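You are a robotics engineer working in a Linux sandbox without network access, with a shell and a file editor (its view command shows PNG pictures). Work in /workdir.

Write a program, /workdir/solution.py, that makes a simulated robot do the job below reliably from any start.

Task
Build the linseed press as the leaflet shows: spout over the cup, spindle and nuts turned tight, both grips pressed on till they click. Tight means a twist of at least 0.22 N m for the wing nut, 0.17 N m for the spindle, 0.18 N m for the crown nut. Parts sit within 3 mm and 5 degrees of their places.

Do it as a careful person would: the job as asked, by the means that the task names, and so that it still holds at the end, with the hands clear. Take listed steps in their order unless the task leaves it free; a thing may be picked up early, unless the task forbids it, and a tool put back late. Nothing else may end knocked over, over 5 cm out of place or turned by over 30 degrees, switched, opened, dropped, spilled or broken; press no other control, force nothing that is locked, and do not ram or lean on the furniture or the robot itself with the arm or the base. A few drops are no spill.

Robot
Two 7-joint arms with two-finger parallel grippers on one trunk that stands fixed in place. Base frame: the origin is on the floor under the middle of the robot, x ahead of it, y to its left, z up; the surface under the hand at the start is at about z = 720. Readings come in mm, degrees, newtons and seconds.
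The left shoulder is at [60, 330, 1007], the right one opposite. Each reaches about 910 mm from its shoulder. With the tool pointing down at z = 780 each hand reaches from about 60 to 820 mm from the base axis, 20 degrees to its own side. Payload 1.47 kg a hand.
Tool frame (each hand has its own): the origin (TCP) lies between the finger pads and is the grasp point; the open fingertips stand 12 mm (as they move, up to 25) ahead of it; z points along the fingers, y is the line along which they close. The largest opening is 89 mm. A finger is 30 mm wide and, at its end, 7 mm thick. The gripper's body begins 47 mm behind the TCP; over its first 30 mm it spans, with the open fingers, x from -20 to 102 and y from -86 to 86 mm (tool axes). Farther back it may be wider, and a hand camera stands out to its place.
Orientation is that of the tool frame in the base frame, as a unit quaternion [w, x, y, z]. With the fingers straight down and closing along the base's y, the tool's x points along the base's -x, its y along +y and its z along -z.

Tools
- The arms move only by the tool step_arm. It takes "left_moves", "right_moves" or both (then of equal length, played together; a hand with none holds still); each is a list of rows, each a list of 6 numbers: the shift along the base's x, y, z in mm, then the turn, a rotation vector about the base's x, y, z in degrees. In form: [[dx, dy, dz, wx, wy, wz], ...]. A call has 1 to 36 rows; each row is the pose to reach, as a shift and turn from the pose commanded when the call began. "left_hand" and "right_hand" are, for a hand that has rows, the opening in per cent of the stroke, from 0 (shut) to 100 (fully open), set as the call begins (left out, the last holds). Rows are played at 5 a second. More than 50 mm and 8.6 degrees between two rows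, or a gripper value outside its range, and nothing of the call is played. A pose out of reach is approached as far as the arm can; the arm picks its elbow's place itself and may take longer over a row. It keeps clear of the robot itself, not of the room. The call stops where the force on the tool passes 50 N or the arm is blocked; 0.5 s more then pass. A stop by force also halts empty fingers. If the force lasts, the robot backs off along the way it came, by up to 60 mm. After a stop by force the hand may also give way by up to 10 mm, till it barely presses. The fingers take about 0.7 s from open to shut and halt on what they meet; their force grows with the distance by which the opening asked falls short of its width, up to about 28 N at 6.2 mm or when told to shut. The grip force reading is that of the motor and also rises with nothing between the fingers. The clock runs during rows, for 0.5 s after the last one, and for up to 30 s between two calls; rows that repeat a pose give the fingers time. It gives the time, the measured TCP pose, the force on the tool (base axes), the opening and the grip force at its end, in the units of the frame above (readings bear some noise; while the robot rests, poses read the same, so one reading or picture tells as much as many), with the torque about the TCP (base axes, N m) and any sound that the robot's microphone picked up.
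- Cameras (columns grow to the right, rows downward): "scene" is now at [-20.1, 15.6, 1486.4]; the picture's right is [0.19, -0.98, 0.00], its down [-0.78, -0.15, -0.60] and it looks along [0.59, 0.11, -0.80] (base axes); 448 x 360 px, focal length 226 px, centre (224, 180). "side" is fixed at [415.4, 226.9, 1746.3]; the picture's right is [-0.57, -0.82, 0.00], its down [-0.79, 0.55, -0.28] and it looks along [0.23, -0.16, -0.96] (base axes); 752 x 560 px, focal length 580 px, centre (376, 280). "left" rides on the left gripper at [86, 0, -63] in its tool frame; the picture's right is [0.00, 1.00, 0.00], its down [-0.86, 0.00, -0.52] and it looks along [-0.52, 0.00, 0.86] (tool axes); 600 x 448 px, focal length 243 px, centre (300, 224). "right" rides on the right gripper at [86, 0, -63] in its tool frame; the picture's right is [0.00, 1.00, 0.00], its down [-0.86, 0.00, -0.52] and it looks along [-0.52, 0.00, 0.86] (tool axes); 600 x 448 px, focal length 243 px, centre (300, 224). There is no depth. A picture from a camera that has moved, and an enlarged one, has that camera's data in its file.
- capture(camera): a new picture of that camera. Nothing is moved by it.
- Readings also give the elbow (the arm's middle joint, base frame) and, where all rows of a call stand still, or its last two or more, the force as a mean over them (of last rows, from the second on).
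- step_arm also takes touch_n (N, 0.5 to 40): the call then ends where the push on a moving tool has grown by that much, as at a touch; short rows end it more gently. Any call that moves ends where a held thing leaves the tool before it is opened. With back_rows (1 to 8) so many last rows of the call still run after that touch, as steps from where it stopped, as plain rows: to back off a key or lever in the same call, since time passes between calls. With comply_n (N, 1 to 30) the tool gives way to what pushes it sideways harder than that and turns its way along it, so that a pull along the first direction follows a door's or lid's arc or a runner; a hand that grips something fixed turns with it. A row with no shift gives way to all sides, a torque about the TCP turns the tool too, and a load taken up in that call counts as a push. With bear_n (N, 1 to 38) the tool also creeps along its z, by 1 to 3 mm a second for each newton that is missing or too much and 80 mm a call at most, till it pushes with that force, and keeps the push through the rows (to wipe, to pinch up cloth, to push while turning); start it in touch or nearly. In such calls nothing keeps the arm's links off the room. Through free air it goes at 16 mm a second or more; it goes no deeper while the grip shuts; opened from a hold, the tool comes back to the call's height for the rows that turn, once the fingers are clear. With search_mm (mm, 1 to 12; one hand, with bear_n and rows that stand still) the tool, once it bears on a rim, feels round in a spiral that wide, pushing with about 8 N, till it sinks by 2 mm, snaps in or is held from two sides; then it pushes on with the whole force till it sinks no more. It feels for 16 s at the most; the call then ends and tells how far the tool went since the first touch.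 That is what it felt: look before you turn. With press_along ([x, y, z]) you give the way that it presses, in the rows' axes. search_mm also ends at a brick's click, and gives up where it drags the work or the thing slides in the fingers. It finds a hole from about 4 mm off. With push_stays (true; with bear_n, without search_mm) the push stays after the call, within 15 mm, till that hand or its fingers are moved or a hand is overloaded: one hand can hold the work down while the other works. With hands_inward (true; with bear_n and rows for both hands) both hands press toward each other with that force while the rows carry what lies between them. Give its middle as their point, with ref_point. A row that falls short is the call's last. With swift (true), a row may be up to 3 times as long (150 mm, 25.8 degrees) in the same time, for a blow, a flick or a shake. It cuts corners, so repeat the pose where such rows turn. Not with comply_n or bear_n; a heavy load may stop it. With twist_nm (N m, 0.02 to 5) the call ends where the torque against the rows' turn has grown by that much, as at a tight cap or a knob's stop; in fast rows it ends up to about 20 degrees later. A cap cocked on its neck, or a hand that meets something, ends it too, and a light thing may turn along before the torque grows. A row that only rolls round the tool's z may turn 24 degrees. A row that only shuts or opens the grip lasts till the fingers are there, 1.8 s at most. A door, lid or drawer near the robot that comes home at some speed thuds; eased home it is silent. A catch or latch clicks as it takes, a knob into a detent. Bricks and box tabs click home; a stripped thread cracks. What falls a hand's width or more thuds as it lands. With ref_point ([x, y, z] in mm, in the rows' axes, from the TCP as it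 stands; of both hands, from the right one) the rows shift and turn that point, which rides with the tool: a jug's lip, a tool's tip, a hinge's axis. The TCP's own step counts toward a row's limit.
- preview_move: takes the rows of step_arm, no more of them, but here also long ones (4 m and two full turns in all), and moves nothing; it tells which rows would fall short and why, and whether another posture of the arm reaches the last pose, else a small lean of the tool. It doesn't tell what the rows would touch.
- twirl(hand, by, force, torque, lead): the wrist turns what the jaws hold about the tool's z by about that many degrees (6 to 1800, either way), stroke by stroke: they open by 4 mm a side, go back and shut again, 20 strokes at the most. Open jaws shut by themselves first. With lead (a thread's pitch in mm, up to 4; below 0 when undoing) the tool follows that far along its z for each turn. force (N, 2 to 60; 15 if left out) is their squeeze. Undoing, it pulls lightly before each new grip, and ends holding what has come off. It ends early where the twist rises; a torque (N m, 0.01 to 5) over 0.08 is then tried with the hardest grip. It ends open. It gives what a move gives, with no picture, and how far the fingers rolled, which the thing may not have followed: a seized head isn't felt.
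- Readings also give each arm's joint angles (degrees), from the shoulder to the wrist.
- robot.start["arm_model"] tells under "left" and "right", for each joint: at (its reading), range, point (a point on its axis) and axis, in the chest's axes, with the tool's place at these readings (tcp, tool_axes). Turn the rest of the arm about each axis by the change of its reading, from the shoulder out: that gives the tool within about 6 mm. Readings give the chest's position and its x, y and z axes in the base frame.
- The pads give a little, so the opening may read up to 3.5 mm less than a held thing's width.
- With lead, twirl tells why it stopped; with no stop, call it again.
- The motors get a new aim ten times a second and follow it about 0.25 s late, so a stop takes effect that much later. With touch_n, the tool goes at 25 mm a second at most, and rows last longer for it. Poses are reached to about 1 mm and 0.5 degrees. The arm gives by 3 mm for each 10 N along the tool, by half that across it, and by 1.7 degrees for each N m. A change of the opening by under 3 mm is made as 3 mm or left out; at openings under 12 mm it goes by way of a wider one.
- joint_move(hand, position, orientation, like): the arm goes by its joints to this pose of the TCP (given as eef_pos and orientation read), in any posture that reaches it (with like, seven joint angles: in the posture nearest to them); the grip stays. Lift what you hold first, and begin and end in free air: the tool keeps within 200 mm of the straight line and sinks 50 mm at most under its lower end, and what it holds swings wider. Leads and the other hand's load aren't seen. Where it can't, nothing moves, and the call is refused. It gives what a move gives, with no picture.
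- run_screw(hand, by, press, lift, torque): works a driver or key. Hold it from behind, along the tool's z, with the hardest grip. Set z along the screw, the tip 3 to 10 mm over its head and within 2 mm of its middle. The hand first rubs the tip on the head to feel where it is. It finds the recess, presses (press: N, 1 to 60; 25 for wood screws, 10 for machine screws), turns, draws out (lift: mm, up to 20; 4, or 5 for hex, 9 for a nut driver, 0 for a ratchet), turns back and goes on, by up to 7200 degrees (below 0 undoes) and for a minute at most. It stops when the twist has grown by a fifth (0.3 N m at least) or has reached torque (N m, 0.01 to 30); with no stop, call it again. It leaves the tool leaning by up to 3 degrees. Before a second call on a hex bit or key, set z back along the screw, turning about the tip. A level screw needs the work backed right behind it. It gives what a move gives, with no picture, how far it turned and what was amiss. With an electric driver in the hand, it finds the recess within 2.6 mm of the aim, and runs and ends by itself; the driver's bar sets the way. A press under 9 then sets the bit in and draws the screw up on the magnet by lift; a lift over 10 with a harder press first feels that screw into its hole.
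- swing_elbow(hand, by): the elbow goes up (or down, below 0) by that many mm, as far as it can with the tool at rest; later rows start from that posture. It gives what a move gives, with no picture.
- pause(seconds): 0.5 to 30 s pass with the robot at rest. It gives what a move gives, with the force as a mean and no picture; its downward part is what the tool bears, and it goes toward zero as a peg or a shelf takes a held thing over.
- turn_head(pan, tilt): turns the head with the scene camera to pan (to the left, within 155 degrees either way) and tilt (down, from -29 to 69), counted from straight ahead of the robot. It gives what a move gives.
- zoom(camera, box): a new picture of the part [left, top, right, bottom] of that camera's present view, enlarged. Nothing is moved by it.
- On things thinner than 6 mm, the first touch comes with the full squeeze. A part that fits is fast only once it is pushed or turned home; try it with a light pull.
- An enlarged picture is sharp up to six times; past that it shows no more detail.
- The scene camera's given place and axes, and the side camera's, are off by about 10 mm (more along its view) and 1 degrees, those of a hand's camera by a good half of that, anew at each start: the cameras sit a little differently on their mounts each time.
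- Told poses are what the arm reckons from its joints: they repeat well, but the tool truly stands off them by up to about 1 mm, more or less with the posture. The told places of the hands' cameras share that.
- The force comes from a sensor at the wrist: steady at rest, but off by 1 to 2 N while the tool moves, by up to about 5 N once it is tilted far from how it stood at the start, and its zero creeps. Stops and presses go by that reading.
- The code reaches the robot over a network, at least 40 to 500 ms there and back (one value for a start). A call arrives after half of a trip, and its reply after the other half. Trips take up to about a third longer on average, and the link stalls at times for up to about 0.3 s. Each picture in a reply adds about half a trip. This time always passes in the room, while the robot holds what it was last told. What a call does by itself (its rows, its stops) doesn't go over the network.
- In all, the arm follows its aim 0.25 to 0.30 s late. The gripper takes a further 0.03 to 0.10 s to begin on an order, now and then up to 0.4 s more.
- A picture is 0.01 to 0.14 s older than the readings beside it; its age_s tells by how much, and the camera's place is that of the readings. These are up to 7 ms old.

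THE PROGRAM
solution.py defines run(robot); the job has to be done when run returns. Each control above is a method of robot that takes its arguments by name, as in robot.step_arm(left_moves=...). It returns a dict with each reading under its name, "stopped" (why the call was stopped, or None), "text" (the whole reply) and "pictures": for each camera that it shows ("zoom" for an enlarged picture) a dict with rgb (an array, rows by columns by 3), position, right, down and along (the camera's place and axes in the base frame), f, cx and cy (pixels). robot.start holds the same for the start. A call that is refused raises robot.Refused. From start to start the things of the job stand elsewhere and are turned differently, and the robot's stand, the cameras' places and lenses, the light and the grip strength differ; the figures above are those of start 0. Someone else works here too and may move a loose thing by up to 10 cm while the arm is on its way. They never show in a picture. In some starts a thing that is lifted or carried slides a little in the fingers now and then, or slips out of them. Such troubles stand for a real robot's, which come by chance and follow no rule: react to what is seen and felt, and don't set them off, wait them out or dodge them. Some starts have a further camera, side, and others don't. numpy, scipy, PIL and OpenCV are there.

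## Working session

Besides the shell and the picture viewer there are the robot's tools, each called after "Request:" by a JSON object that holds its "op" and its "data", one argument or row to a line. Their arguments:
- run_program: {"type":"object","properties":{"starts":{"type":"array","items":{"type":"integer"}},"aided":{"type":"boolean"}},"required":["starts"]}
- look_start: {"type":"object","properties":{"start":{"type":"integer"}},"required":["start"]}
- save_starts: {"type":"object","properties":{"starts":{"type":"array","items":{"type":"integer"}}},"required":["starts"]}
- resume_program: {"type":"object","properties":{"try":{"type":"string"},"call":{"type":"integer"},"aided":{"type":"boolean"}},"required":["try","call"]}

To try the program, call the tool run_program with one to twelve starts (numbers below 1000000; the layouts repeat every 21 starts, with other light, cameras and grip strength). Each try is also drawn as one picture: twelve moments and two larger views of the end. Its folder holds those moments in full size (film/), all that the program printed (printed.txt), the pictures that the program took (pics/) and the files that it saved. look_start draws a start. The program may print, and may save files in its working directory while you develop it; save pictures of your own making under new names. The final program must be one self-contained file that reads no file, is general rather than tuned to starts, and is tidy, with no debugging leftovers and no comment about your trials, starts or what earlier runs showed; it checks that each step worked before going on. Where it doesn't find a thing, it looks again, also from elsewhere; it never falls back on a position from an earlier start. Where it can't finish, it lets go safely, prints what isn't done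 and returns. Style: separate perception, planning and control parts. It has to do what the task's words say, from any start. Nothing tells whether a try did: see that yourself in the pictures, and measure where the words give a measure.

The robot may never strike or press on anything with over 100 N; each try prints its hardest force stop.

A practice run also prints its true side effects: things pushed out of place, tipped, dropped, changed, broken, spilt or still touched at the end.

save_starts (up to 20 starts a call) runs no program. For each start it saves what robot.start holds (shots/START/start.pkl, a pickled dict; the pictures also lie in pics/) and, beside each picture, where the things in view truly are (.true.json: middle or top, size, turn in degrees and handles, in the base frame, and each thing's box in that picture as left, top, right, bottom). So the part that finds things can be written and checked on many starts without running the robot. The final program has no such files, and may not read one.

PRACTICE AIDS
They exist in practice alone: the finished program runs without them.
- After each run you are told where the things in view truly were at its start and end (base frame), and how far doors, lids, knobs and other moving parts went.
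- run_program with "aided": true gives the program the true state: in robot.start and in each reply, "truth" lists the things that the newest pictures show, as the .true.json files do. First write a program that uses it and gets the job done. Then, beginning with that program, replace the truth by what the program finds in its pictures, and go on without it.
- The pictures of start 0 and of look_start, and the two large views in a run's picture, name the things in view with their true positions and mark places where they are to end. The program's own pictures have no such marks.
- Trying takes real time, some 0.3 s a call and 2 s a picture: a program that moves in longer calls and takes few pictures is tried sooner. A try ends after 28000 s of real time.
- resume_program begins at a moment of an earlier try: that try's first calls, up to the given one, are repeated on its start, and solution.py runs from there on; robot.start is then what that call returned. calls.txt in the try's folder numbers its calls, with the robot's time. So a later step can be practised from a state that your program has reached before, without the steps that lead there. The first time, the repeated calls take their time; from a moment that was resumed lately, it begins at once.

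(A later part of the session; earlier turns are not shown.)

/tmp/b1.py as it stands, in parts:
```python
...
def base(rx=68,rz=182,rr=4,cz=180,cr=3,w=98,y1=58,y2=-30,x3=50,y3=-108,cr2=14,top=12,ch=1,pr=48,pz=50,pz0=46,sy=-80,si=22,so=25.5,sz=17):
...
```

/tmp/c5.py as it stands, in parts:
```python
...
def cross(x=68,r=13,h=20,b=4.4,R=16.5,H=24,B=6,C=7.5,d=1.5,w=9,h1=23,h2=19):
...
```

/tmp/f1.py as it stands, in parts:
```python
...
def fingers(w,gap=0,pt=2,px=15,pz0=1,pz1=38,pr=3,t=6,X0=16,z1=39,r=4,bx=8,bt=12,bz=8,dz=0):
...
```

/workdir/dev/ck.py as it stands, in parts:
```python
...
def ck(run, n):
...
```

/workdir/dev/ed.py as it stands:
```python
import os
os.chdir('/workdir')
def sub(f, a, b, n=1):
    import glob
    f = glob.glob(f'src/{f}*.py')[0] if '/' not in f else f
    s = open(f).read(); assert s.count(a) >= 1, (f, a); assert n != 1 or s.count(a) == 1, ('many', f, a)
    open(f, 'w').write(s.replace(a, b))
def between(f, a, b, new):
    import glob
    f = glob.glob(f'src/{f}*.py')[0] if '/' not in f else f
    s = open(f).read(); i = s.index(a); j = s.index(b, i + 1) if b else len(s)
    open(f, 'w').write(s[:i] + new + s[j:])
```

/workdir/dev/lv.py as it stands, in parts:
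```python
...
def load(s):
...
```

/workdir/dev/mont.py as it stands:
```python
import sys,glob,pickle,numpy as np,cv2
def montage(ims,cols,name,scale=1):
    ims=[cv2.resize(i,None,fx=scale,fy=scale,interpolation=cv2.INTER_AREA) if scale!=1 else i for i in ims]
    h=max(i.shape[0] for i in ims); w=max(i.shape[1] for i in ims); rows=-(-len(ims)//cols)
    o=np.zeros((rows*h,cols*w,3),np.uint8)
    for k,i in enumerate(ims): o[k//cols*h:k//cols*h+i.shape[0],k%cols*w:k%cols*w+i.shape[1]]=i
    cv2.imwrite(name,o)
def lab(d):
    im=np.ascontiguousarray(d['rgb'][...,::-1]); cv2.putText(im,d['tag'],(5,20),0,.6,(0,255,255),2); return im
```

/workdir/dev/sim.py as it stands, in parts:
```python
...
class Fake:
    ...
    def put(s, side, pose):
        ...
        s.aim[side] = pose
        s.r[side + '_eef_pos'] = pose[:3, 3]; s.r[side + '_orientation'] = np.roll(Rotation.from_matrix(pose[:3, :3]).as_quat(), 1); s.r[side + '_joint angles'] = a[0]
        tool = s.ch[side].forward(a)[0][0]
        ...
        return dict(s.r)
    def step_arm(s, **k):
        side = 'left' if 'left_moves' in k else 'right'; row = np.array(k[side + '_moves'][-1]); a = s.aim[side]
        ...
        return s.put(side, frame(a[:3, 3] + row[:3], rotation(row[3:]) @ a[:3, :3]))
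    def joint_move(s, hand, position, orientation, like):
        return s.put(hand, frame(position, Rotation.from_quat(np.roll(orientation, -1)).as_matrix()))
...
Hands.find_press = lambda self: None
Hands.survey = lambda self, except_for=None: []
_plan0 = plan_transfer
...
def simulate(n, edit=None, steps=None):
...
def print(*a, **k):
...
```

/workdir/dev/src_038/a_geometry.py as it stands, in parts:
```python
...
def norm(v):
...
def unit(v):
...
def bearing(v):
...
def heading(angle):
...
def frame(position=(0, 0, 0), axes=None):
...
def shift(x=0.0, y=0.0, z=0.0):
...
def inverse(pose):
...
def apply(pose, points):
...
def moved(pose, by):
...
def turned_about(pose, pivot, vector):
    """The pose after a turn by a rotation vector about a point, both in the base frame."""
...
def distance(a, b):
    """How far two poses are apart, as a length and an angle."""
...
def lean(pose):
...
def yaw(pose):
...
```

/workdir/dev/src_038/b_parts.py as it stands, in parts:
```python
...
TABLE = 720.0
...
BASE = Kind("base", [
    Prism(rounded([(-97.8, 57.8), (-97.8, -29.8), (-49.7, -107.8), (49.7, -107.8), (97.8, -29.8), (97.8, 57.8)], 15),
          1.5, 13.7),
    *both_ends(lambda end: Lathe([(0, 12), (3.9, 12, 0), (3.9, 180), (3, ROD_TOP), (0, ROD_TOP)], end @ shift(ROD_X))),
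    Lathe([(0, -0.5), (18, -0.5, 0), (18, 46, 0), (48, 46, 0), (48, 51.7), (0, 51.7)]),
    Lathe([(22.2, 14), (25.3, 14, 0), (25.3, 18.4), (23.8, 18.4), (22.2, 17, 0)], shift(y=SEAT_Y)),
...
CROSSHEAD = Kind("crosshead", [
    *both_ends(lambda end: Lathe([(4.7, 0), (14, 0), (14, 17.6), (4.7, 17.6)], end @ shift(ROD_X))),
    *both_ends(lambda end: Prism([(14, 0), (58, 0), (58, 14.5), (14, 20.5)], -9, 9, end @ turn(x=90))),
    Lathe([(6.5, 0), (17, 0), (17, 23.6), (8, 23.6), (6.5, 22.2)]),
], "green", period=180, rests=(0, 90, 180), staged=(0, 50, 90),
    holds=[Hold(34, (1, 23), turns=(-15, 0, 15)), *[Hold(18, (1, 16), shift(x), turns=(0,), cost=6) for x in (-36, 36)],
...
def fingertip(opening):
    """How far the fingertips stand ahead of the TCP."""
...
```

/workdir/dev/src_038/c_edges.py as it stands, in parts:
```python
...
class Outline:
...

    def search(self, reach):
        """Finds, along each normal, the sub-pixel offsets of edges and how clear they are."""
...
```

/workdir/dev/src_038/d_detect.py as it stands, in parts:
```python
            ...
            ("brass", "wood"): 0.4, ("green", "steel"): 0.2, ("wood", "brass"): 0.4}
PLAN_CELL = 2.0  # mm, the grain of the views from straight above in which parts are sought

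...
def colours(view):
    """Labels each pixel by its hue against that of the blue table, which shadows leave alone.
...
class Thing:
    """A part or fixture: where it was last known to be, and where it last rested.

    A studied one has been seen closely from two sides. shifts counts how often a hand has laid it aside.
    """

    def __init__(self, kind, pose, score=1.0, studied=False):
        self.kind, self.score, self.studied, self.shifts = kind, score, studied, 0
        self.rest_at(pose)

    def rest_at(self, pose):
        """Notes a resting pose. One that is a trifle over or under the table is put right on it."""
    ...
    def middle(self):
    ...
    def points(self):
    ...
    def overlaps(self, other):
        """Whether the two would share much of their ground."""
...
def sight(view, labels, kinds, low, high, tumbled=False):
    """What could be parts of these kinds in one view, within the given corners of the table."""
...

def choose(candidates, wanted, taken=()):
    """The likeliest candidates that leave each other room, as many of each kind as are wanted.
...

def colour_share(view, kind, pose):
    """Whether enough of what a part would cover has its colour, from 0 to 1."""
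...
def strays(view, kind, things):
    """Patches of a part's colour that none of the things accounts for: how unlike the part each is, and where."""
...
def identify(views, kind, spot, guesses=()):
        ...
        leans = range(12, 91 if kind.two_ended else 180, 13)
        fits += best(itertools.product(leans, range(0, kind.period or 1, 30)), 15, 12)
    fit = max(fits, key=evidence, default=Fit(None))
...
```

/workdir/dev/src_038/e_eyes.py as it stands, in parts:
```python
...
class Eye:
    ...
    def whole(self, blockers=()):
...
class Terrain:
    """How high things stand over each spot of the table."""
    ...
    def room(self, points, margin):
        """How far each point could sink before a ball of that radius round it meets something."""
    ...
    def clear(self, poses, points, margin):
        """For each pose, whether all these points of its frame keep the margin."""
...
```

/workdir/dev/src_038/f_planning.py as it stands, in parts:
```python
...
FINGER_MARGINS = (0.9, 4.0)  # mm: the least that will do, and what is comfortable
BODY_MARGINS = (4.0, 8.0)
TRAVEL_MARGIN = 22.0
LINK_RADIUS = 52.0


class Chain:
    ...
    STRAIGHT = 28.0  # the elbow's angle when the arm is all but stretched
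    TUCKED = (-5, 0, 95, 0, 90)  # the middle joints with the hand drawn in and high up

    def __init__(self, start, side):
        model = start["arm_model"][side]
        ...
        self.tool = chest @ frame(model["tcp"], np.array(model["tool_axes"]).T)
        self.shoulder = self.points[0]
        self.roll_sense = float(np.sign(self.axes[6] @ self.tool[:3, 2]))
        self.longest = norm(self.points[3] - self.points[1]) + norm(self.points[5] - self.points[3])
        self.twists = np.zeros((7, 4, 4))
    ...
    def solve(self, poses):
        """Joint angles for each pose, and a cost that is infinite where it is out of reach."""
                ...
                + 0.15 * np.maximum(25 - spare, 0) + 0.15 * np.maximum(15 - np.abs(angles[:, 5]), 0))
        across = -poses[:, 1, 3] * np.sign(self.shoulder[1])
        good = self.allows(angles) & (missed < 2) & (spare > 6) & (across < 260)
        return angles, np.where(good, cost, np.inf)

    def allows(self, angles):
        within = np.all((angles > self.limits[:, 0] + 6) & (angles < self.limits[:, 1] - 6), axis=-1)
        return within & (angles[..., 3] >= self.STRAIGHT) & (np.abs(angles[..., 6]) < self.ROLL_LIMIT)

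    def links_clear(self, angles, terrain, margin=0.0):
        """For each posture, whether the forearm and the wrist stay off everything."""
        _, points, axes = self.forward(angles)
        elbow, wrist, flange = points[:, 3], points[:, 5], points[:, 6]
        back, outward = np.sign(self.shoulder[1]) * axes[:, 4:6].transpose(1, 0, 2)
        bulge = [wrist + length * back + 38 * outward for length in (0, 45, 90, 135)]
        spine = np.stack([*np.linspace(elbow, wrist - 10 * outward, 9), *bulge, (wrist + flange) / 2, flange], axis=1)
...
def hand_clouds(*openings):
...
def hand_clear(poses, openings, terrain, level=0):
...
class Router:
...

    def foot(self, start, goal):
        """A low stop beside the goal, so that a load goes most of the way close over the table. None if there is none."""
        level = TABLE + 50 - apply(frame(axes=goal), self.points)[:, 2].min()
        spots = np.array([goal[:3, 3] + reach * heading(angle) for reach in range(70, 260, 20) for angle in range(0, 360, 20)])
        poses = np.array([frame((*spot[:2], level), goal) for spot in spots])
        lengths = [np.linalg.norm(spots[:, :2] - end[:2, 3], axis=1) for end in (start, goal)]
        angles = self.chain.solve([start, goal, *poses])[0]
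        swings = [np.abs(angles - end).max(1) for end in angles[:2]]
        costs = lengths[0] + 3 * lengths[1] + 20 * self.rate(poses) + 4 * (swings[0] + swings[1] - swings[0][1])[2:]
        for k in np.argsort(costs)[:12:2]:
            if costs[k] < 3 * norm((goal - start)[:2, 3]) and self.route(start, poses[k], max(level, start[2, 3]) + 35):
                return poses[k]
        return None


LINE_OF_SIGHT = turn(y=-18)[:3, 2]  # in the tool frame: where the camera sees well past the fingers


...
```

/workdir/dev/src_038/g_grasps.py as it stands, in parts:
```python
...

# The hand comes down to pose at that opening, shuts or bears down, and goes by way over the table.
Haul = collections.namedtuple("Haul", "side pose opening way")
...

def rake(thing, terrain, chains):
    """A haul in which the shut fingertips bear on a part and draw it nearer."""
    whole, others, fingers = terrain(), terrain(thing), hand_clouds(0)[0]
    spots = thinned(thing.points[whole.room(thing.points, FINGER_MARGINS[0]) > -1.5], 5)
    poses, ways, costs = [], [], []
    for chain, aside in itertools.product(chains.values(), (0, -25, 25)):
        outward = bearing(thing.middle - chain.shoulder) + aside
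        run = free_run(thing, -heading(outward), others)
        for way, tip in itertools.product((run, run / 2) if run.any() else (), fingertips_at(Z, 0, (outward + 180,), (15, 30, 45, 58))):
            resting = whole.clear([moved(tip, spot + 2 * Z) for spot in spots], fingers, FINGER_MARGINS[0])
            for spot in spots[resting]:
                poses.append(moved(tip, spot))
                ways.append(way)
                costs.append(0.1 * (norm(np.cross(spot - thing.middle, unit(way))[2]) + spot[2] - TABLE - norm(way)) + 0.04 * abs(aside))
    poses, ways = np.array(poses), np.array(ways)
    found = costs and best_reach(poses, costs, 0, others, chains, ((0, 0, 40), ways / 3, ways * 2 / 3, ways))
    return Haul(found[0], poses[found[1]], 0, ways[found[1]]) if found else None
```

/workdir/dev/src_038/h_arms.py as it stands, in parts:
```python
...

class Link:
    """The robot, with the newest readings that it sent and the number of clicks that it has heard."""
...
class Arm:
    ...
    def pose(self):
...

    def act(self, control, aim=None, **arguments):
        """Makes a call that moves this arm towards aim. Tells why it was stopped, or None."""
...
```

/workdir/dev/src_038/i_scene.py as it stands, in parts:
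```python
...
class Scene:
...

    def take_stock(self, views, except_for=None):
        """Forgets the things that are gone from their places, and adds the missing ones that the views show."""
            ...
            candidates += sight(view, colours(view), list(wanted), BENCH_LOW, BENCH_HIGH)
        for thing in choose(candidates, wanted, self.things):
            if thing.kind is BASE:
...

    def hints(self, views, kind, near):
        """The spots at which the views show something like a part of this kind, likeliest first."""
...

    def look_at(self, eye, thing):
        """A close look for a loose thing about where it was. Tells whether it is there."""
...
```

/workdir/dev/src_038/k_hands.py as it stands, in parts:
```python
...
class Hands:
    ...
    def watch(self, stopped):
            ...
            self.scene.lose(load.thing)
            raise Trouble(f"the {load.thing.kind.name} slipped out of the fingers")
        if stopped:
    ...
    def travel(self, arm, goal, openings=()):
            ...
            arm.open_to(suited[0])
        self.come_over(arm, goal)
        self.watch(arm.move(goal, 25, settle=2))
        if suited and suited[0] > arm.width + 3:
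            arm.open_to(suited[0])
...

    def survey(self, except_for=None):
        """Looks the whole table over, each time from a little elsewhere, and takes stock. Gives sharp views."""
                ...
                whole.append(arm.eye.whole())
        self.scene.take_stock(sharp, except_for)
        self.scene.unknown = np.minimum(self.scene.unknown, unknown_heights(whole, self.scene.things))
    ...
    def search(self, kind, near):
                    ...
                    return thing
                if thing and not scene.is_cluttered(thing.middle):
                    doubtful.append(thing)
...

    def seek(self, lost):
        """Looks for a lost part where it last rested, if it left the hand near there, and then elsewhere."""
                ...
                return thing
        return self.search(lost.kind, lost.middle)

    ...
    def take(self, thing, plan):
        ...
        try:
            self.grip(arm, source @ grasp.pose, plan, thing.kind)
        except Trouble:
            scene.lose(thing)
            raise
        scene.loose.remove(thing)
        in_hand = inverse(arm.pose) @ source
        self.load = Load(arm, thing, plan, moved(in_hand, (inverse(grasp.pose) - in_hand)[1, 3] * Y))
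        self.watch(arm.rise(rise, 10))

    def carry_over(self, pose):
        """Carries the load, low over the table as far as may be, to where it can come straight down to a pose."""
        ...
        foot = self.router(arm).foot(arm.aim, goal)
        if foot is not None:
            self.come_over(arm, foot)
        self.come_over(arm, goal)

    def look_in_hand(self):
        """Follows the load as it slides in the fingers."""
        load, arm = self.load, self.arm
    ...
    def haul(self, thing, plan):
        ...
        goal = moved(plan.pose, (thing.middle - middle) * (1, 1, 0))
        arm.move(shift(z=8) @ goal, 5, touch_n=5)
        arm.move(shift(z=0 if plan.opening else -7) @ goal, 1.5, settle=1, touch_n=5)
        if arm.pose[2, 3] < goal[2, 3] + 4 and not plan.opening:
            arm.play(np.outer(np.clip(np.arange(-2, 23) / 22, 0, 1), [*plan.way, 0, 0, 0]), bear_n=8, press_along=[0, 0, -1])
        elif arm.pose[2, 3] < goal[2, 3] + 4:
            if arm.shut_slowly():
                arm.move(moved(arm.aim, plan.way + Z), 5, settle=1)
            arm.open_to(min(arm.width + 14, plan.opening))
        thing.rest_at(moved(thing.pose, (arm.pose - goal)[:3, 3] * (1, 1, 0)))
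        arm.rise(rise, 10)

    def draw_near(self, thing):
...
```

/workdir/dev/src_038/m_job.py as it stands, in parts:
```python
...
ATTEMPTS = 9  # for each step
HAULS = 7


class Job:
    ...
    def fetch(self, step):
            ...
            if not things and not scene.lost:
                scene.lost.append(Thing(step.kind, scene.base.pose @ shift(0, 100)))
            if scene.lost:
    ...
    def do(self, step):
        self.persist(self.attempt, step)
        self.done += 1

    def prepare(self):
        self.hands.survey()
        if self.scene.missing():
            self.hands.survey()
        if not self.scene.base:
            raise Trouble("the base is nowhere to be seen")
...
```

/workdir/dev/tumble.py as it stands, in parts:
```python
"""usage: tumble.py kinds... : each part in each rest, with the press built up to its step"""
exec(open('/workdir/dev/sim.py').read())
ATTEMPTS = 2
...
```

```bash
cd /workdir; cat > /tmp/e1.py <<'E'
exec(open('/workdir/dev/ed.py').read())
# 1: other shoulder, shunning
sub('f_', '''    TUCKED = (-5, 0, 95, 0, 90)  # the middle joints with the hand drawn in and high up
''', '''    TUCKED = (-5, 0, 95, 0, 90)  # the middle joints with the hand drawn in and high up
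    APART = 280.0  # mm that the wrist keeps from the other arm's shoulder
''')
sub('f_', '''        self.shoulder = self.points[0]
''', '''        self.shoulder = self.points[0]
        self.shunned = []
''')
sub('f_', '''        across = -poses[:, 1, 3] * np.sign(self.shoulder[1])
        good = self.allows(angles) & (missed < 2) & (spare > 6) & (across < 260)
        return angles, np.where(good, cost, np.inf)
''', '''        across = -poses[:, 1, 3] * np.sign(self.shoulder[1])
        apart = np.linalg.norm(points[:, 5:, :2] - self.shoulder[:2] * (1, -1), axis=2).min(1)
        good = self.allows(angles) & (missed < 2) & (spare > 6) & (across < 260) & (apart > self.APART)
        return angles, np.where(good, cost + self.dislike(poses), np.inf)

    def dislike(self, poses):
        """An extra cost for the poses that are much like one that has led to trouble."""
        costs = np.zeros(len(poses))
        for other in self.shunned:
            offsets = inverse(other) @ poses
            costs += 12 * ((np.linalg.norm(offsets[:, :3, 3], axis=1) < 25) & (offsets[:, 2, 2] > 0.98)
                           & (np.abs(offsets[:, 1, 1]) > 0.94))
        return costs
''')
sub('h_', '''class Link:''', '''class Slip(Trouble):
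    """A part has left the fingers."""


class Link:''')
sub('h_', '''    def act(self, control''', '''    @contextlib.contextmanager
    def trying(self, pose):
        """Makes later plans shun a pose if the way to it ends in trouble."""
        try:
            yield
        except Trouble as trouble:
            if not isinstance(trouble, Slip):
                self.chain.shunned.append(pose)
            raise

    def act(self, control''')
sub('k_', 'raise Trouble(f"the {load.thing.kind.name} slipped', 'raise Slip(f"the {load.thing.kind.name} slipped')
sub('k_', '''        self.come_over(arm, goal)
        self.watch(arm.move(goal, 25, settle=2))
''', '''        with arm.trying(goal):
            self.come_over(arm, goal)
            self.watch(arm.move(goal, 25, settle=2))
''')
sub('k_', '''        try:
            self.grip(arm, source @ grasp.pose, plan, thing.kind)
        except Trouble:
            scene.lose(thing)
            raise
        scene.loose.remove(thing)
''', '''        thing.score = 1.0
        scene.lose(thing)
        with arm.trying(source @ grasp.pose):
            self.grip(arm, source @ grasp.pose, plan, thing.kind)
        scene.lost.remove(thing)
''')
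sub('k_', '''        if foot is not None:
            self.come_over(arm, foot)
        self.come_over(arm, goal)
''', '''        if foot is not None:
            with arm.trying(foot):
                self.come_over(arm, foot)
        with arm.trying(goal):
            self.come_over(arm, goal)
''')
sub('m_', '''        self.persist(self.attempt, step)
        self.done += 1
''', '''        self.persist(self.attempt, step)
        self.done += 1
        for chain in self.hands.chains.values():
            chain.shunned.clear()
''')
# 2: stock and search
sub('d_', '''    A studied one has been seen closely from two sides. shifts counts how often a hand has laid it aside.
''', '''    A studied one has been seen closely from two sides. shifts counts how often a hand has laid it aside,
    and dead_ends lists the spots where it has been sought since it was lost.
''')
sub('d_', '''        self.kind, self.score, self.studied, self.shifts = kind, score, studied, 0
''', '''        self.kind, self.score, self.studied = kind, score, studied
        self.shifts, self.dead_ends = 0, []
''')
between('d_', 'def choose(', 'def colour_share', '''def choose(candidates, wanted, taken, least):
    """The likeliest candidates with at least that score that leave each other room, as many of each kind as wanted.

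    A candidate counts for more where several views agree on it, and for less far off the base.
    """
    bases = [thing for thing in (*taken, *sorted(candidates, key=lambda thing: -thing.score)) if thing.kind is BASE]

    def support(thing):
        scores = sorted((other.score for other in candidates if other.kind is thing.kind
                         and norm(other.middle - thing.middle) < 5 and other is not thing), reverse=True)
        astray = max(norm(thing.middle - bases[0].middle) - KIT_RADIUS, 0) if bases else 0
        return thing.score + 0.15 * min(sum(scores[:1]), thing.score) - 0.001 * astray

    chosen = []
    for thing in sorted(candidates, key=support, reverse=True):
        if (thing.score > least and sum(other.kind is thing.kind for other in chosen) < wanted.get(thing.kind, 0)
                and not any(thing.overlaps(other) for other in (*taken, *chosen))):
            chosen.append(thing)
    return chosen


''')
sub('d_', '''PLAN_CELL = 2.0''', '''KIT_RADIUS = 430.0  # mm round the base within which its parts are expected
PLAN_CELL = 2.0''')
sub('i_', 'def take_stock(self, views, except_for=None):', 'def take_stock(self, views, except_for=None, least=0.4):')
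sub('i_', 'choose(candidates, wanted, self.things)', 'choose(candidates, wanted, self.things, least)')
between('i_', '    def hints(', '    def look_at(', '''    def hints(self, views, lost):
        """The spots at which the views show something like a lost part, likeliest first."""
        found, kind = [], lost.kind
        for view in views:
            view.blockers[1:] = self.blockers()
            things = sight(view, colours(view), [kind], BENCH_LOW, BENCH_HIGH, tumbled=True)
            found += [(8 * (0.65 - thing.score), np.append(thing.middle[:2], TABLE)) for thing in things if thing.score > 0.4]
            found += [(cost, spot) for cost, spot in strays(view, kind, self.things)
                      if np.all(np.clip(spot[:2], BENCH_LOW, BENCH_HIGH) == spot[:2])]

        def doubt(entry):
            cost, spot = entry
            cost += 1.5 * sum(norm(spot - other) < 20 for other in lost.dead_ends)
            if lost.convincing:
                return cost + 2 * self.is_cluttered(spot) + norm((spot - lost.middle)[:2]) / 250
            return cost + norm((spot - self.base.middle)[:2]) / 250

        spots = []
        for _, spot in sorted(found, key=doubt):
            if all(norm(spot - other) > 20 for other in spots):
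                spots.append(spot)
        return spots

''')
sub('k_', 'def survey(self, except_for=None):', 'def survey(self, **terms):')
sub('k_', 'self.scene.take_stock(sharp, except_for)', 'self.scene.take_stock(sharp, **terms)')
between('k_', '    def search(', '    def seek(', '''    def search(self, lost):
        """Seeks a part: round where it was, then all over the table. Gives it, unless taking stock has found it."""
        scene, kind, doubtful = self.scene, lost.kind, []
        count, earlier = scene.missing().get(kind, 0), len(lost.dead_ends)
        for look in (functools.partial(self.glance, lost.middle), self.survey):
            views = look(except_for=kind)
            if scene.missing().get(kind, 0) < max(count, 1):
                return None
            fresh = [spot for spot in scene.hints(views, lost)
                     if all(norm(spot - other) > 15 for other in lost.dead_ends[earlier:])]
            for spot in fresh[:3]:
                lost.dead_ends.append(spot)
                thing = self.examine(kind, spot)
                if thing and thing.convincing:
                    return thing
                if thing and not (lost.convincing and scene.is_cluttered(thing.middle)):
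                    doubtful.append(thing)
        if not doubtful:
            raise Trouble(f"the {kind.name} is nowhere to be seen")
        return max(doubtful, key=lambda thing: thing.score)

''')
sub('k_', 'return self.search(lost.kind, lost.middle)', 'return self.search(lost)')
sub('m_', 'Thing(step.kind, scene.base.pose @ shift(0, 100))', 'Thing(step.kind, scene.base.pose @ shift(0, 100), score=0.0)')
sub('m_', '''        self.hands.survey()
        if self.scene.missing():
            self.hands.survey()
''', '''        """Takes stock of the kit. What is not plain to see at first gets a second look before it is believed."""
        views = self.hands.survey(least=PLAIN_SCORE)
        if self.scene.missing():
            self.scene.take_stock(views + self.hands.survey(least=PLAIN_SCORE))
''')
sub('m_', 'HAULS = 7\n', 'HAULS = 7\nPLAIN_SCORE = 0.62\n')
# 5
sub('d_', 'range(0, kind.period or 1, 30)), 15, 12)', 'range(0, kind.period, kind.period // 6) if kind.period else (0,)), 15, 12)')
sub('dev/sim.py', 'lambda self, except_for=None: []', 'lambda self, **k: []')
E
python3 /tmp/e1.py; grep -n "is_cluttered" src/*.py; python3 dev/cands.py 28,49
```

```text
src/i_scene.py:60:    def is_cluttered(self, spot):
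src/i_scene.py:106:                return cost + 2 * self.is_cluttered(spot) + norm((spot - lost.middle)[:2]) / 250
src/k_hands.py:222:                if thing and not (lost.convincing and scene.is_cluttered(thing.middle)):
start28 spindle 0.51 vs 0.53@599
start49 spindle 0.00 vs 0.48@432
```

```bash
cd /workdir; cat > /tmp/e2.py <<'E'
exec(open('/workdir/dev/ed.py').read())
sub('k_', 'if thing and not (lost.convincing and scene.is_cluttered(thing.middle)):', 'if thing and not scene.is_cluttered(thing.middle):')
sub('k_', '''        thing.score = 1.0
        scene.lose(thing)
''', '''        scene.lose(thing)
''')
sub('k_', '''        scene.lost.remove(thing)
        in_hand''', '''        scene.lost.remove(thing)
        thing.score = 1.0
        in_hand''')
between('g_', 'def rake(', None, '''def rake(thing, terrain, chains):
    """A haul in which the shut fingertips hook behind an edge of a part and draw it nearer."""
    whole, others, (fingers, body) = terrain(), terrain(thing), hand_clouds(0)
    alone = Terrain(np.full(others.coarse.shape, TABLE + 1, np.float32), [thing.points])
    reach = np.arange(-thing.kind.shape.radius - 10, thing.kind.shape.radius + 10, 4)
    spots = np.array([(*thing.middle[:2] + offset, TABLE) for offset in itertools.product(reach, reach)])
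    spots = spots[alone.room(spots + 16 * Z, 14) < 0]
    poses, ways, costs = [], [], []
    for chain, aside in itertools.product(chains.values(), (0, -25, 25)):
        outward = bearing(thing.middle - chain.shoulder) + aside
        run = free_run(thing, -heading(outward), others)
        for tip in fingertips_at(np.zeros(3), 0, (outward + 180,), (0, 15, 30, 45, 55, 64)) if run.any() else ():
            points = spots[:, None] + apply(tip, fingers)
            here, back = (-alone.room(points + length * unit(run), FINGER_MARGINS[0]).min(1) for length in (0, 9))
            for spot, height, step in zip(spots, here + 0.2, back - here):
                for way in (run, run / 2) if step > 4 else ():
                    poses.append(moved(tip, spot + height * Z))
                    ways.append(way)
                    lever = abs(np.cross(spot - thing.middle, unit(way))[2])
                    costs.append(0.1 * (lever + height - norm(way)) - 0.5 * min(step, 10) + 0.04 * abs(aside))
    if not poses:
        return None
    poses, ways = np.array(poses), np.array(ways)
    costs = np.where(whole.clear(poses, body, BODY_MARGINS[0]), costs, np.inf)
    found = best_reach(poses, costs, 0, others, chains, ((0, 0, 40), ways / 3, ways * 2 / 3, ways))
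    return Haul(found[0], poses[found[1]], 0, ways[found[1]]) if found else None
''')
sub('g_', 'at that opening, shuts or bears down, and goes', 'at that opening, shuts, and goes')
between('k_', '        arm.move(shift(z=8) @ goal, 5, touch_n=5)\n        arm.move(shift(z=0 if', '        thing.rest_at(moved(thing.pose, (arm.pose - goal)', '''        arm.move(shift(z=8) @ goal, 5, touch_n=5)
        arm.move(goal, 1.5, settle=1, touch_n=5)
        if arm.pose[2, 3] < goal[2, 3] + 4 and not plan.opening:
            arm.move(moved(arm.aim, plan.way), 5, settle=1, touch_n=12)
        elif arm.pose[2, 3] < goal[2, 3] + 4:
            if arm.shut_slowly():
                arm.move(moved(arm.aim, plan.way + Z), 5, settle=1)
            arm.open_to(min(arm.width + 14, plan.opening))
''')
E
python3 /tmp/e2.py; cat > /tmp/t1.py <<'E'
exec(open('/workdir/dev/ck.py').read())
sc, chains, d = ck('038_start48', 389)
t=[t for t in sc.loose if t.kind is CROSSHEAD][0]
p0=t.pose; rng=np.random.default_rng(0)
for i in range(8):
    t.rest_at(turned_about(moved(p0, (*rng.normal(size=2)*4*(i>0),0)), t.middle, Z*(rng.normal()*3*(i>0) if i<5 else rng.uniform(0,180))))
    t0=time.time(); h=rake(t, sc.terrain, chains)
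    print(t.middle.round(), round(yaw(t.pose)), h and (h.side, round(180-lean(h.pose)), (apply(h.pose,(0,0,fingertip(0)))-t.middle).round(), h.way.round()), f'{time.time()-t0:.1f}s')
E
python3 /tmp/t1.py
```

```text
[ 916. -244.  732.] 112 ('right', 45, array([-17.,  95.,   6.]), array([-69., -41.,  -0.])) 1.8s
[ 916. -246.  732.] 113 ('right', 45, array([-17.,  95.,   4.]), array([-69., -41.,  -0.])) 1.6s
[ 921. -241.  732.] 110 ('right', 55, array([-14.,  95.,  14.]), array([-77., -46.,  -0.])) 1.4s
[ 911. -247.  732.] 112 ('right', 55, array([19., 30., 16.]), array([-50.,  -5.,  -0.])) 1.5s
[ 906. -245.  732.] 108 ('right', 55, array([35.,  2., 20.]), array([-50.,  -5.,  -0.])) 1.6s
[ 907. -238.  732.] -150 ('right', 55, array([ -5., -33.,   8.]), array([-99., -11.,  -0.])) 2.0s
[ 917. -239.  732.] 117 ('right', 45, array([ 5., 55., 10.]), array([-50.,  -5.,  -0.])) 1.5s
[ 923. -232.  732.] -131 ('right', 55, array([ 11., -29.,  13.]), array([-99., -11.,  -0.])) 1.6s
```

```bash
cd /workdir; cat > /tmp/t2.py <<'E'
exec(open('/workdir/dev/ck.py').read())
sc, chains, d = ck('038_start48', 389)
t=[t for t in sc.loose if t.kind is CROSSHEAD][0]
ch=chains['right']; others=sc.terrain(t); bare=Terrain(np.full(others.coarse.shape,TABLE,np.float32),[])
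for tilt in (30,45,55,60,64,68,72):
  for z in (8,14):
    out=[]
    rs=np.arange(820,1020,3)
    P=np.vstack([fingertips_at(np.array([*(ch.shoulder[:2]+r*heading(6)[:2]),TABLE+z]),0,(186,),(tilt,)) for r in rs])
    a,c=ch.solve(P); ok=np.isfinite(c); ok2=ok&np.isfinite(ch.solve(shift(z=40)@P)[1]); ok3=ok2&ch.links_clear(a,bare); ok4=ok3&hand_clear(P,(0,),bare); ok5=ok4&ch.links_clear(a,others)&hand_clear(P,(0,),others)
    print(tilt,z,[int(rs[o].max()) if o.any() else None for o in (ok,ok2,ok3,ok4,ok5)], a[ok4][-1].round() if ok4.any() else '')
print(norm((t.middle-ch.shoulder)[:2]))
E
python3 /tmp/t2.py
```

```text
30 8 [826, 826, 826, 826, 826] [ 6. 78.  0. 40. -0. 33.  0.]
30 14 [826, 826, 826, 826, 826] [ 6. 77.  0. 40. -0. 33.  0.]
45 8 [862, 862, 862, 862, 862] [ 6. 83.  0. 40.  0. 12. -0.]
45 14 [862, 862, 862, 862, 862] [ 6. 81.  0. 41.  0. 12. -0.]
55 8 [871, 871, 871, 871, 871] [ 6. 85.  0. 42. -1. -2.  1.]
55 14 [874, 874, 874, 874, 874] [ 6. 86.  0. 40. -0. -1.  0.]
60 8 [874, 874, 874, 874, None] [ 6. 89.  0. 40.  1. -8. -0.]
60 14 [874, 874, 874, 874, None] [ 6. 87.  0. 42.  0. -9. -0.]
64 8 [871, 871, 871, 871, None] [  6.  90.   0.  41.  -0. -15.   0.]
64 14 [874, 874, 874, 874, None] [  6.  90.   0.  40.  -1. -14.   0.]
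68 8 [868, 868, 868, 868, None] [  6.  92.   0.  40.   0. -20.  -0.]
68 14 [871, 871, 871, 871, None] [  6.  92.   0.  39.   1. -19.  -1.]
72 8 [862, 862, None, None, None] 
72 14 [865, 865, None, None, None] 
859.7924135760281
```

```bash
cd /workdir; cat > /tmp/e2.py <<'E'
exec(open('/workdir/dev/ed.py').read())
sub('g_', '''            here, back = (-alone.room(points + length * unit(run), FINGER_MARGINS[0]).min(1) for length in (0, 9))
            for spot, height, step in zip(spots, here + 0.2, back - here):
''', '''            offsets = [np.zeros(3), *(9 * unit(run) + wide * heading(outward + 90) for wide in (-9, 0, 9))]
            here, *back = (-alone.room(points + offset, FINGER_MARGINS[0]).min(1) for offset in offsets)
            for spot, height, step in zip(spots, here + 0.2, np.min(back, axis=0) - here):
''')
E
python3 /tmp/e2.py; python3 /tmp/t1.py
```

```text
[ 916. -244.  732.] 112 ('right', 45, array([ 9., 51., 12.]), array([-50.,  -5.,  -0.])) 2.1s
[ 916. -246.  732.] 113 ('right', 55, array([-2., 87., 12.]), array([-69., -41.,  -0.])) 1.9s
[ 921. -241.  732.] 110 None 1.7s
[ 911. -247.  732.] 112 ('right', 45, array([17., 39., 11.]), array([-50.,  -5.,  -0.])) 1.7s
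[ 906. -245.  732.] 108 ('right', 55, array([35.,  2., 20.]), array([-50.,  -5.,  -0.])) 1.8s
[ 907. -238.  732.] -150 ('right', 55, array([35., -1., 20.]), array([-99., -11.,  -0.])) 2.0s
[ 917. -239.  732.] 117 ('right', 45, array([ 5., 55., 10.]), array([-50.,  -5.,  -0.])) 1.7s
[ 923. -232.  732.] -131 ('right', 45, array([ -4., -56.,   2.]), array([-89.,  13.,  -0.])) 1.9s
```

```bash
cd /workdir; cat > /tmp/e2.py <<'E'
exec(open('/workdir/dev/ed.py').read())
between('g_', '            for spot, height, step in zip(spots, here + 0.2', '    if not poses:', '''            for spot, height, steps in zip(spots, here + 0.2, np.transpose(back - here)):
                for way in (run, run / 2) if steps[1] > 4 else ():
                    poses.append(moved(tip, spot + height * Z))
                    ways.append(way)
                    lever = abs(np.cross(spot - thing.middle, unit(way))[2])
                    costs.append(0.1 * (lever + height - norm(way)) - np.clip(steps.min(), 0, 9) + 0.04 * abs(aside))
''')
sub('k_', '''        thing.rest_at(moved(thing.pose, (arm.pose - goal)[:3, 3] * (1, 1, 0)))
''', '''        thing.rest_at(moved(thing.pose, (arm.pose - goal)[:3, 3] * (1, 1, 0)))
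        arm.chain.shunned.append(goal)
''')
between('f_', '    def foot(', 'LINE_OF_SIGHT', '''    def foot(self, start, goal):
        """A low stop beside the goal, so that a load rises late and far from the table's edge. None if there is none."""
        spots = [goal[:2, 3] + reach * heading(angle)[:2] for reach in range(70, 260, 20) for angle in range(0, 360, 20)]
        levels = [TABLE + 50 - apply(frame(axes=end), self.points)[:, 2].min() for end in (goal, start)]
        poses = np.array([start, *(frame((*spot, level), end) for level, end in zip(levels, (goal, start)) for spot in spots)])
        angles = self.chain.solve([goal, *poses])[0]
        before, after = (np.linalg.norm(poses[:, :2, 3] - end[:2, 3], axis=1) + 3 * np.abs(angles[1:] - posture).max(1)
                         for end, posture in ((start, angles[1]), (goal, angles[0])))
        costs = 0.6 * before + 2 * after + 3 * np.maximum(SAFE_FRONT - poses[:, 0, 3], 0)
        costs[1:] += 12 * self.rate(poses[1:])
        for k in np.argsort(costs)[:24:2]:
            if costs[k] < costs[0] and self.route(start, poses[k], max(poses[k, 2, 3], start[2, 3]) + 65):
                return poses[k]
        return None


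''')
sub('f_', 'LINK_RADIUS = 52.0\n', 'LINK_RADIUS = 52.0\nSAFE_FRONT = 500.0  # what falls nearer the robot than this may roll off the table\n')
E
python3 /tmp/e2.py; python3 /tmp/t1.py; grep -n "slipped" runs/038_start21/log.txt | cut -c1-100; ls runs/038_start21/ck_*
```

```text
[ 916. -244.  732.] 112 ('right', 45, array([ 9., 51., 12.]), array([-50.,  -5.,  -0.])) 2.5s
[ 916. -246.  732.] 113 ('right', 55, array([-2., 87., 12.]), array([-69., -41.,  -0.])) 2.3s
[ 921. -241.  732.] 110 ('right', 55, array([-14.,  95.,  14.]), array([-77., -46.,  -0.])) 2.2s
[ 911. -247.  732.] 112 ('right', 55, array([19., 30., 16.]), array([-50.,  -5.,  -0.])) 1.9s
[ 906. -245.  732.] 108 ('right', 55, array([35.,  2., 20.]), array([-50.,  -5.,  -0.])) 2.2s
[ 907. -238.  732.] -150 ('right', 55, array([ -9., -33.,  11.]), array([-99., -11.,  -0.])) 2.7s
[ 917. -239.  732.] 117 ('right', 45, array([ 5., 55., 10.]), array([-50.,  -5.,  -0.])) 2.2s
[ 923. -232.  732.] -131 ('right', 55, array([ 11., -29.,  13.]), array([-99., -11.,  -0.])) 2.2s
331:[300] TROUBLE the crosshead slipped out of the fingers
830:[753] TROUBLE the grip slipped out of the fingers
runs/038_start21/ck_153.pkl
runs/038_start21/ck_178.pkl
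runs/038_start21/ck_201.pkl
runs/038_start21/ck_243.pkl
runs/038_start21/ck_267.pkl
runs/038_start21/ck_291.pkl
runs/038_start21/ck_331.pkl
runs/038_start21/ck_352.pkl
runs/038_start21/ck_375.pkl
runs/038_start21/ck_470.pkl
runs/038_start21/ck_568.pkl
runs/038_start21/ck_646.pkl
runs/038_start21/ck_674.pkl
runs/038_start21/ck_737.pkl
```

```bash
cd /workdir; cat > dev/expo.py <<'E'
exec(open('/workdir/dev/sim.py').read())
if sys.argv[2]=='old':
    s=open('/workdir/dev/src_038/f_planning.py').read(); i=s.index('    def foot('); j=s.index('LINE_OF_SIGHT')
    import textwrap; exec(textwrap.dedent(s[i:j])); Router.foot=foot
EX=collections.Counter()
_put=Fake.put
def put(s, side, pose):
    h=s.job and s.job.hands; a0=np.array(s.r[side+'_joint angles']); p0=s.aim.get(side); r=_put(s,side,pose)
    if h and h.load and sys._getframe(1).f_code.co_name in('joint_move','step_arm') and any(f.name=='carry_over' for f in traceback.extract_stack()):
        joint=sys._getframe(1).f_code.co_name=='joint_move'
        T=.6+(np.abs(a0-r[side+'_joint angles']).max()/40 if joint else distance(p0,pose)[0]/175)
        for u in np.linspace(.05,.95,10):
            m=apply(between(p0,pose,u)@h.load.in_hand,h.load.thing.kind.shape.middle)
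            EX['time']+=T/10; EX['risk']+=T/10*np.clip((m[2]-TABLE-70)/200,0,1.5)*(1+max(500-m[0],0)/70)
    return r
Fake.put=put
_f=Router.foot
def ft(self,a,b):
    r=_f(self,a,b); EX['feet']+=r is not None; return r
Router.foot=ft
for n in sys.argv[1].split(','):
    EX.clear(); simulate(int(n)); print('   EXPO',{k:round(v,1) for k,v in EX.items()},flush=True)
E
export OMP_NUM_THREADS=1 OPENBLAS_NUM_THREADS=1; (timeout 570 python3 dev/expo.py 0,1,3,5,13,19 old > /tmp/s1.txt 2>&1 & timeout 570 python3 dev/expo.py 0,1,3,5,13,19 new > /tmp/s2.txt 2>&1; wait); cut -c1-300 /tmp/s1.txt /tmp/s2.txt | tail -40
```

```text
0 44s ['move_aside7:pillar']
   EXPO {'feet': 12, 'time': np.float64(86.2), 'risk': np.float64(47.4)}
1 19s []
   EXPO {'feet': 9, 'time': np.float64(78.3), 'risk': np.float64(53.4)}
3 23s []
   EXPO {'feet': 12, 'time': np.float64(81.0), 'risk': np.float64(48.5)}
5 22s ['move_aside19:grip']
   EXPO {'feet': 14, 'time': np.float64(84.3), 'risk': np.float64(46.4)}
13 23s ['move_aside0:grip', 'move_aside1:pan']
   EXPO {'feet': 12, 'time': np.float64(89.7), 'risk': np.float64(45.2)}
19 20s ['move_aside19:grip']
   EXPO {'feet': 12, 'time': np.float64(85.8), 'risk': np.float64(55.8)}
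0 44s ['move_aside7:pillar']
   EXPO {'feet': 18, 'time': np.float64(94.7), 'risk': np.float64(43.1)}
1 21s []
   EXPO {'feet': 15, 'time': np.float64(87.3), 'risk': np.float64(52.7)}
3 24s []
   EXPO {'feet': 18, 'time': np.float64(89.8), 'risk': np.float64(44.5)}
5 22s ['move_aside19:grip']
   EXPO {'feet': 18, 'time': np.float64(89.0), 'risk': np.float64(42.5)}
13 24s ['move_aside0:grip', 'move_aside1:pan']
   EXPO {'feet': 18, 'time': np.float64(96.1), 'risk': np.float64(42.9)}
19 21s ['move_aside19:grip']
   EXPO {'feet': 18, 'time': np.float64(99.1), 'risk': np.float64(48.9)}
```

```bash
cd /workdir; dev/simall 2,4,6,7,8,9,10 11,12,14,15,16,17,18
```

```text
2 36s [grip right lean 51 at [-22.0, -18.0, 20.0] way [-49.0, 10.0, -0.0], draw_near15:spindle]
4 30s [move_aside15:spindle, move_aside19:grip]
6 44s [rake right lean 45 at [-31.0, 87.0, 20.0] way [-69.0, -41.0, -0.0], draw_near10:crosshead]
7 33s [detour1:2/0.0s, detour2:2/0.0s, move_aside15:spindle, move_aside19:grip]
8 31s [move_aside19:grip]
9 32s [move_aside16:bar]
10 39s [grip right lean 55 at [-1.0, -2.0, 17.0] way [0.0, 0.0, 0.0], draw_near15:spindle, move_aside15:spindle, move_aside19:grip]
11 34s [rake right lean 30 at [-43.0, 17.0, 31.0] way [-78.0, -16.0, -0.0], draw_near1:pan, move_aside1:pan, grip right lean 60 at [-12.0, 3.0, 18.0] way [-0.0, -0.0, -0.0], draw_near14:wing nut, move_aside19:grip]
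12 30s [grip right lean 0 at [-65.0, -31.0, 56.0] way [-48.0, -11.0, -0.0], move_aside19:grip]
14 28s [move_aside19:grip]
15 25s [move_aside0:grip]
16 22s []
17 31s [move_aside0:grip, move_aside16:bar]
18 30s [grip right lean 25 at [4.0, 0.0, 18.0] way [-0.0, -0.0, -0.0], draw_near0:spindle, move_aside1:spindle]
```

```bash
cd /workdir; ./mk '{"troubles":12}'; cp -r src dev/src_040
```

```text
(no output)
```

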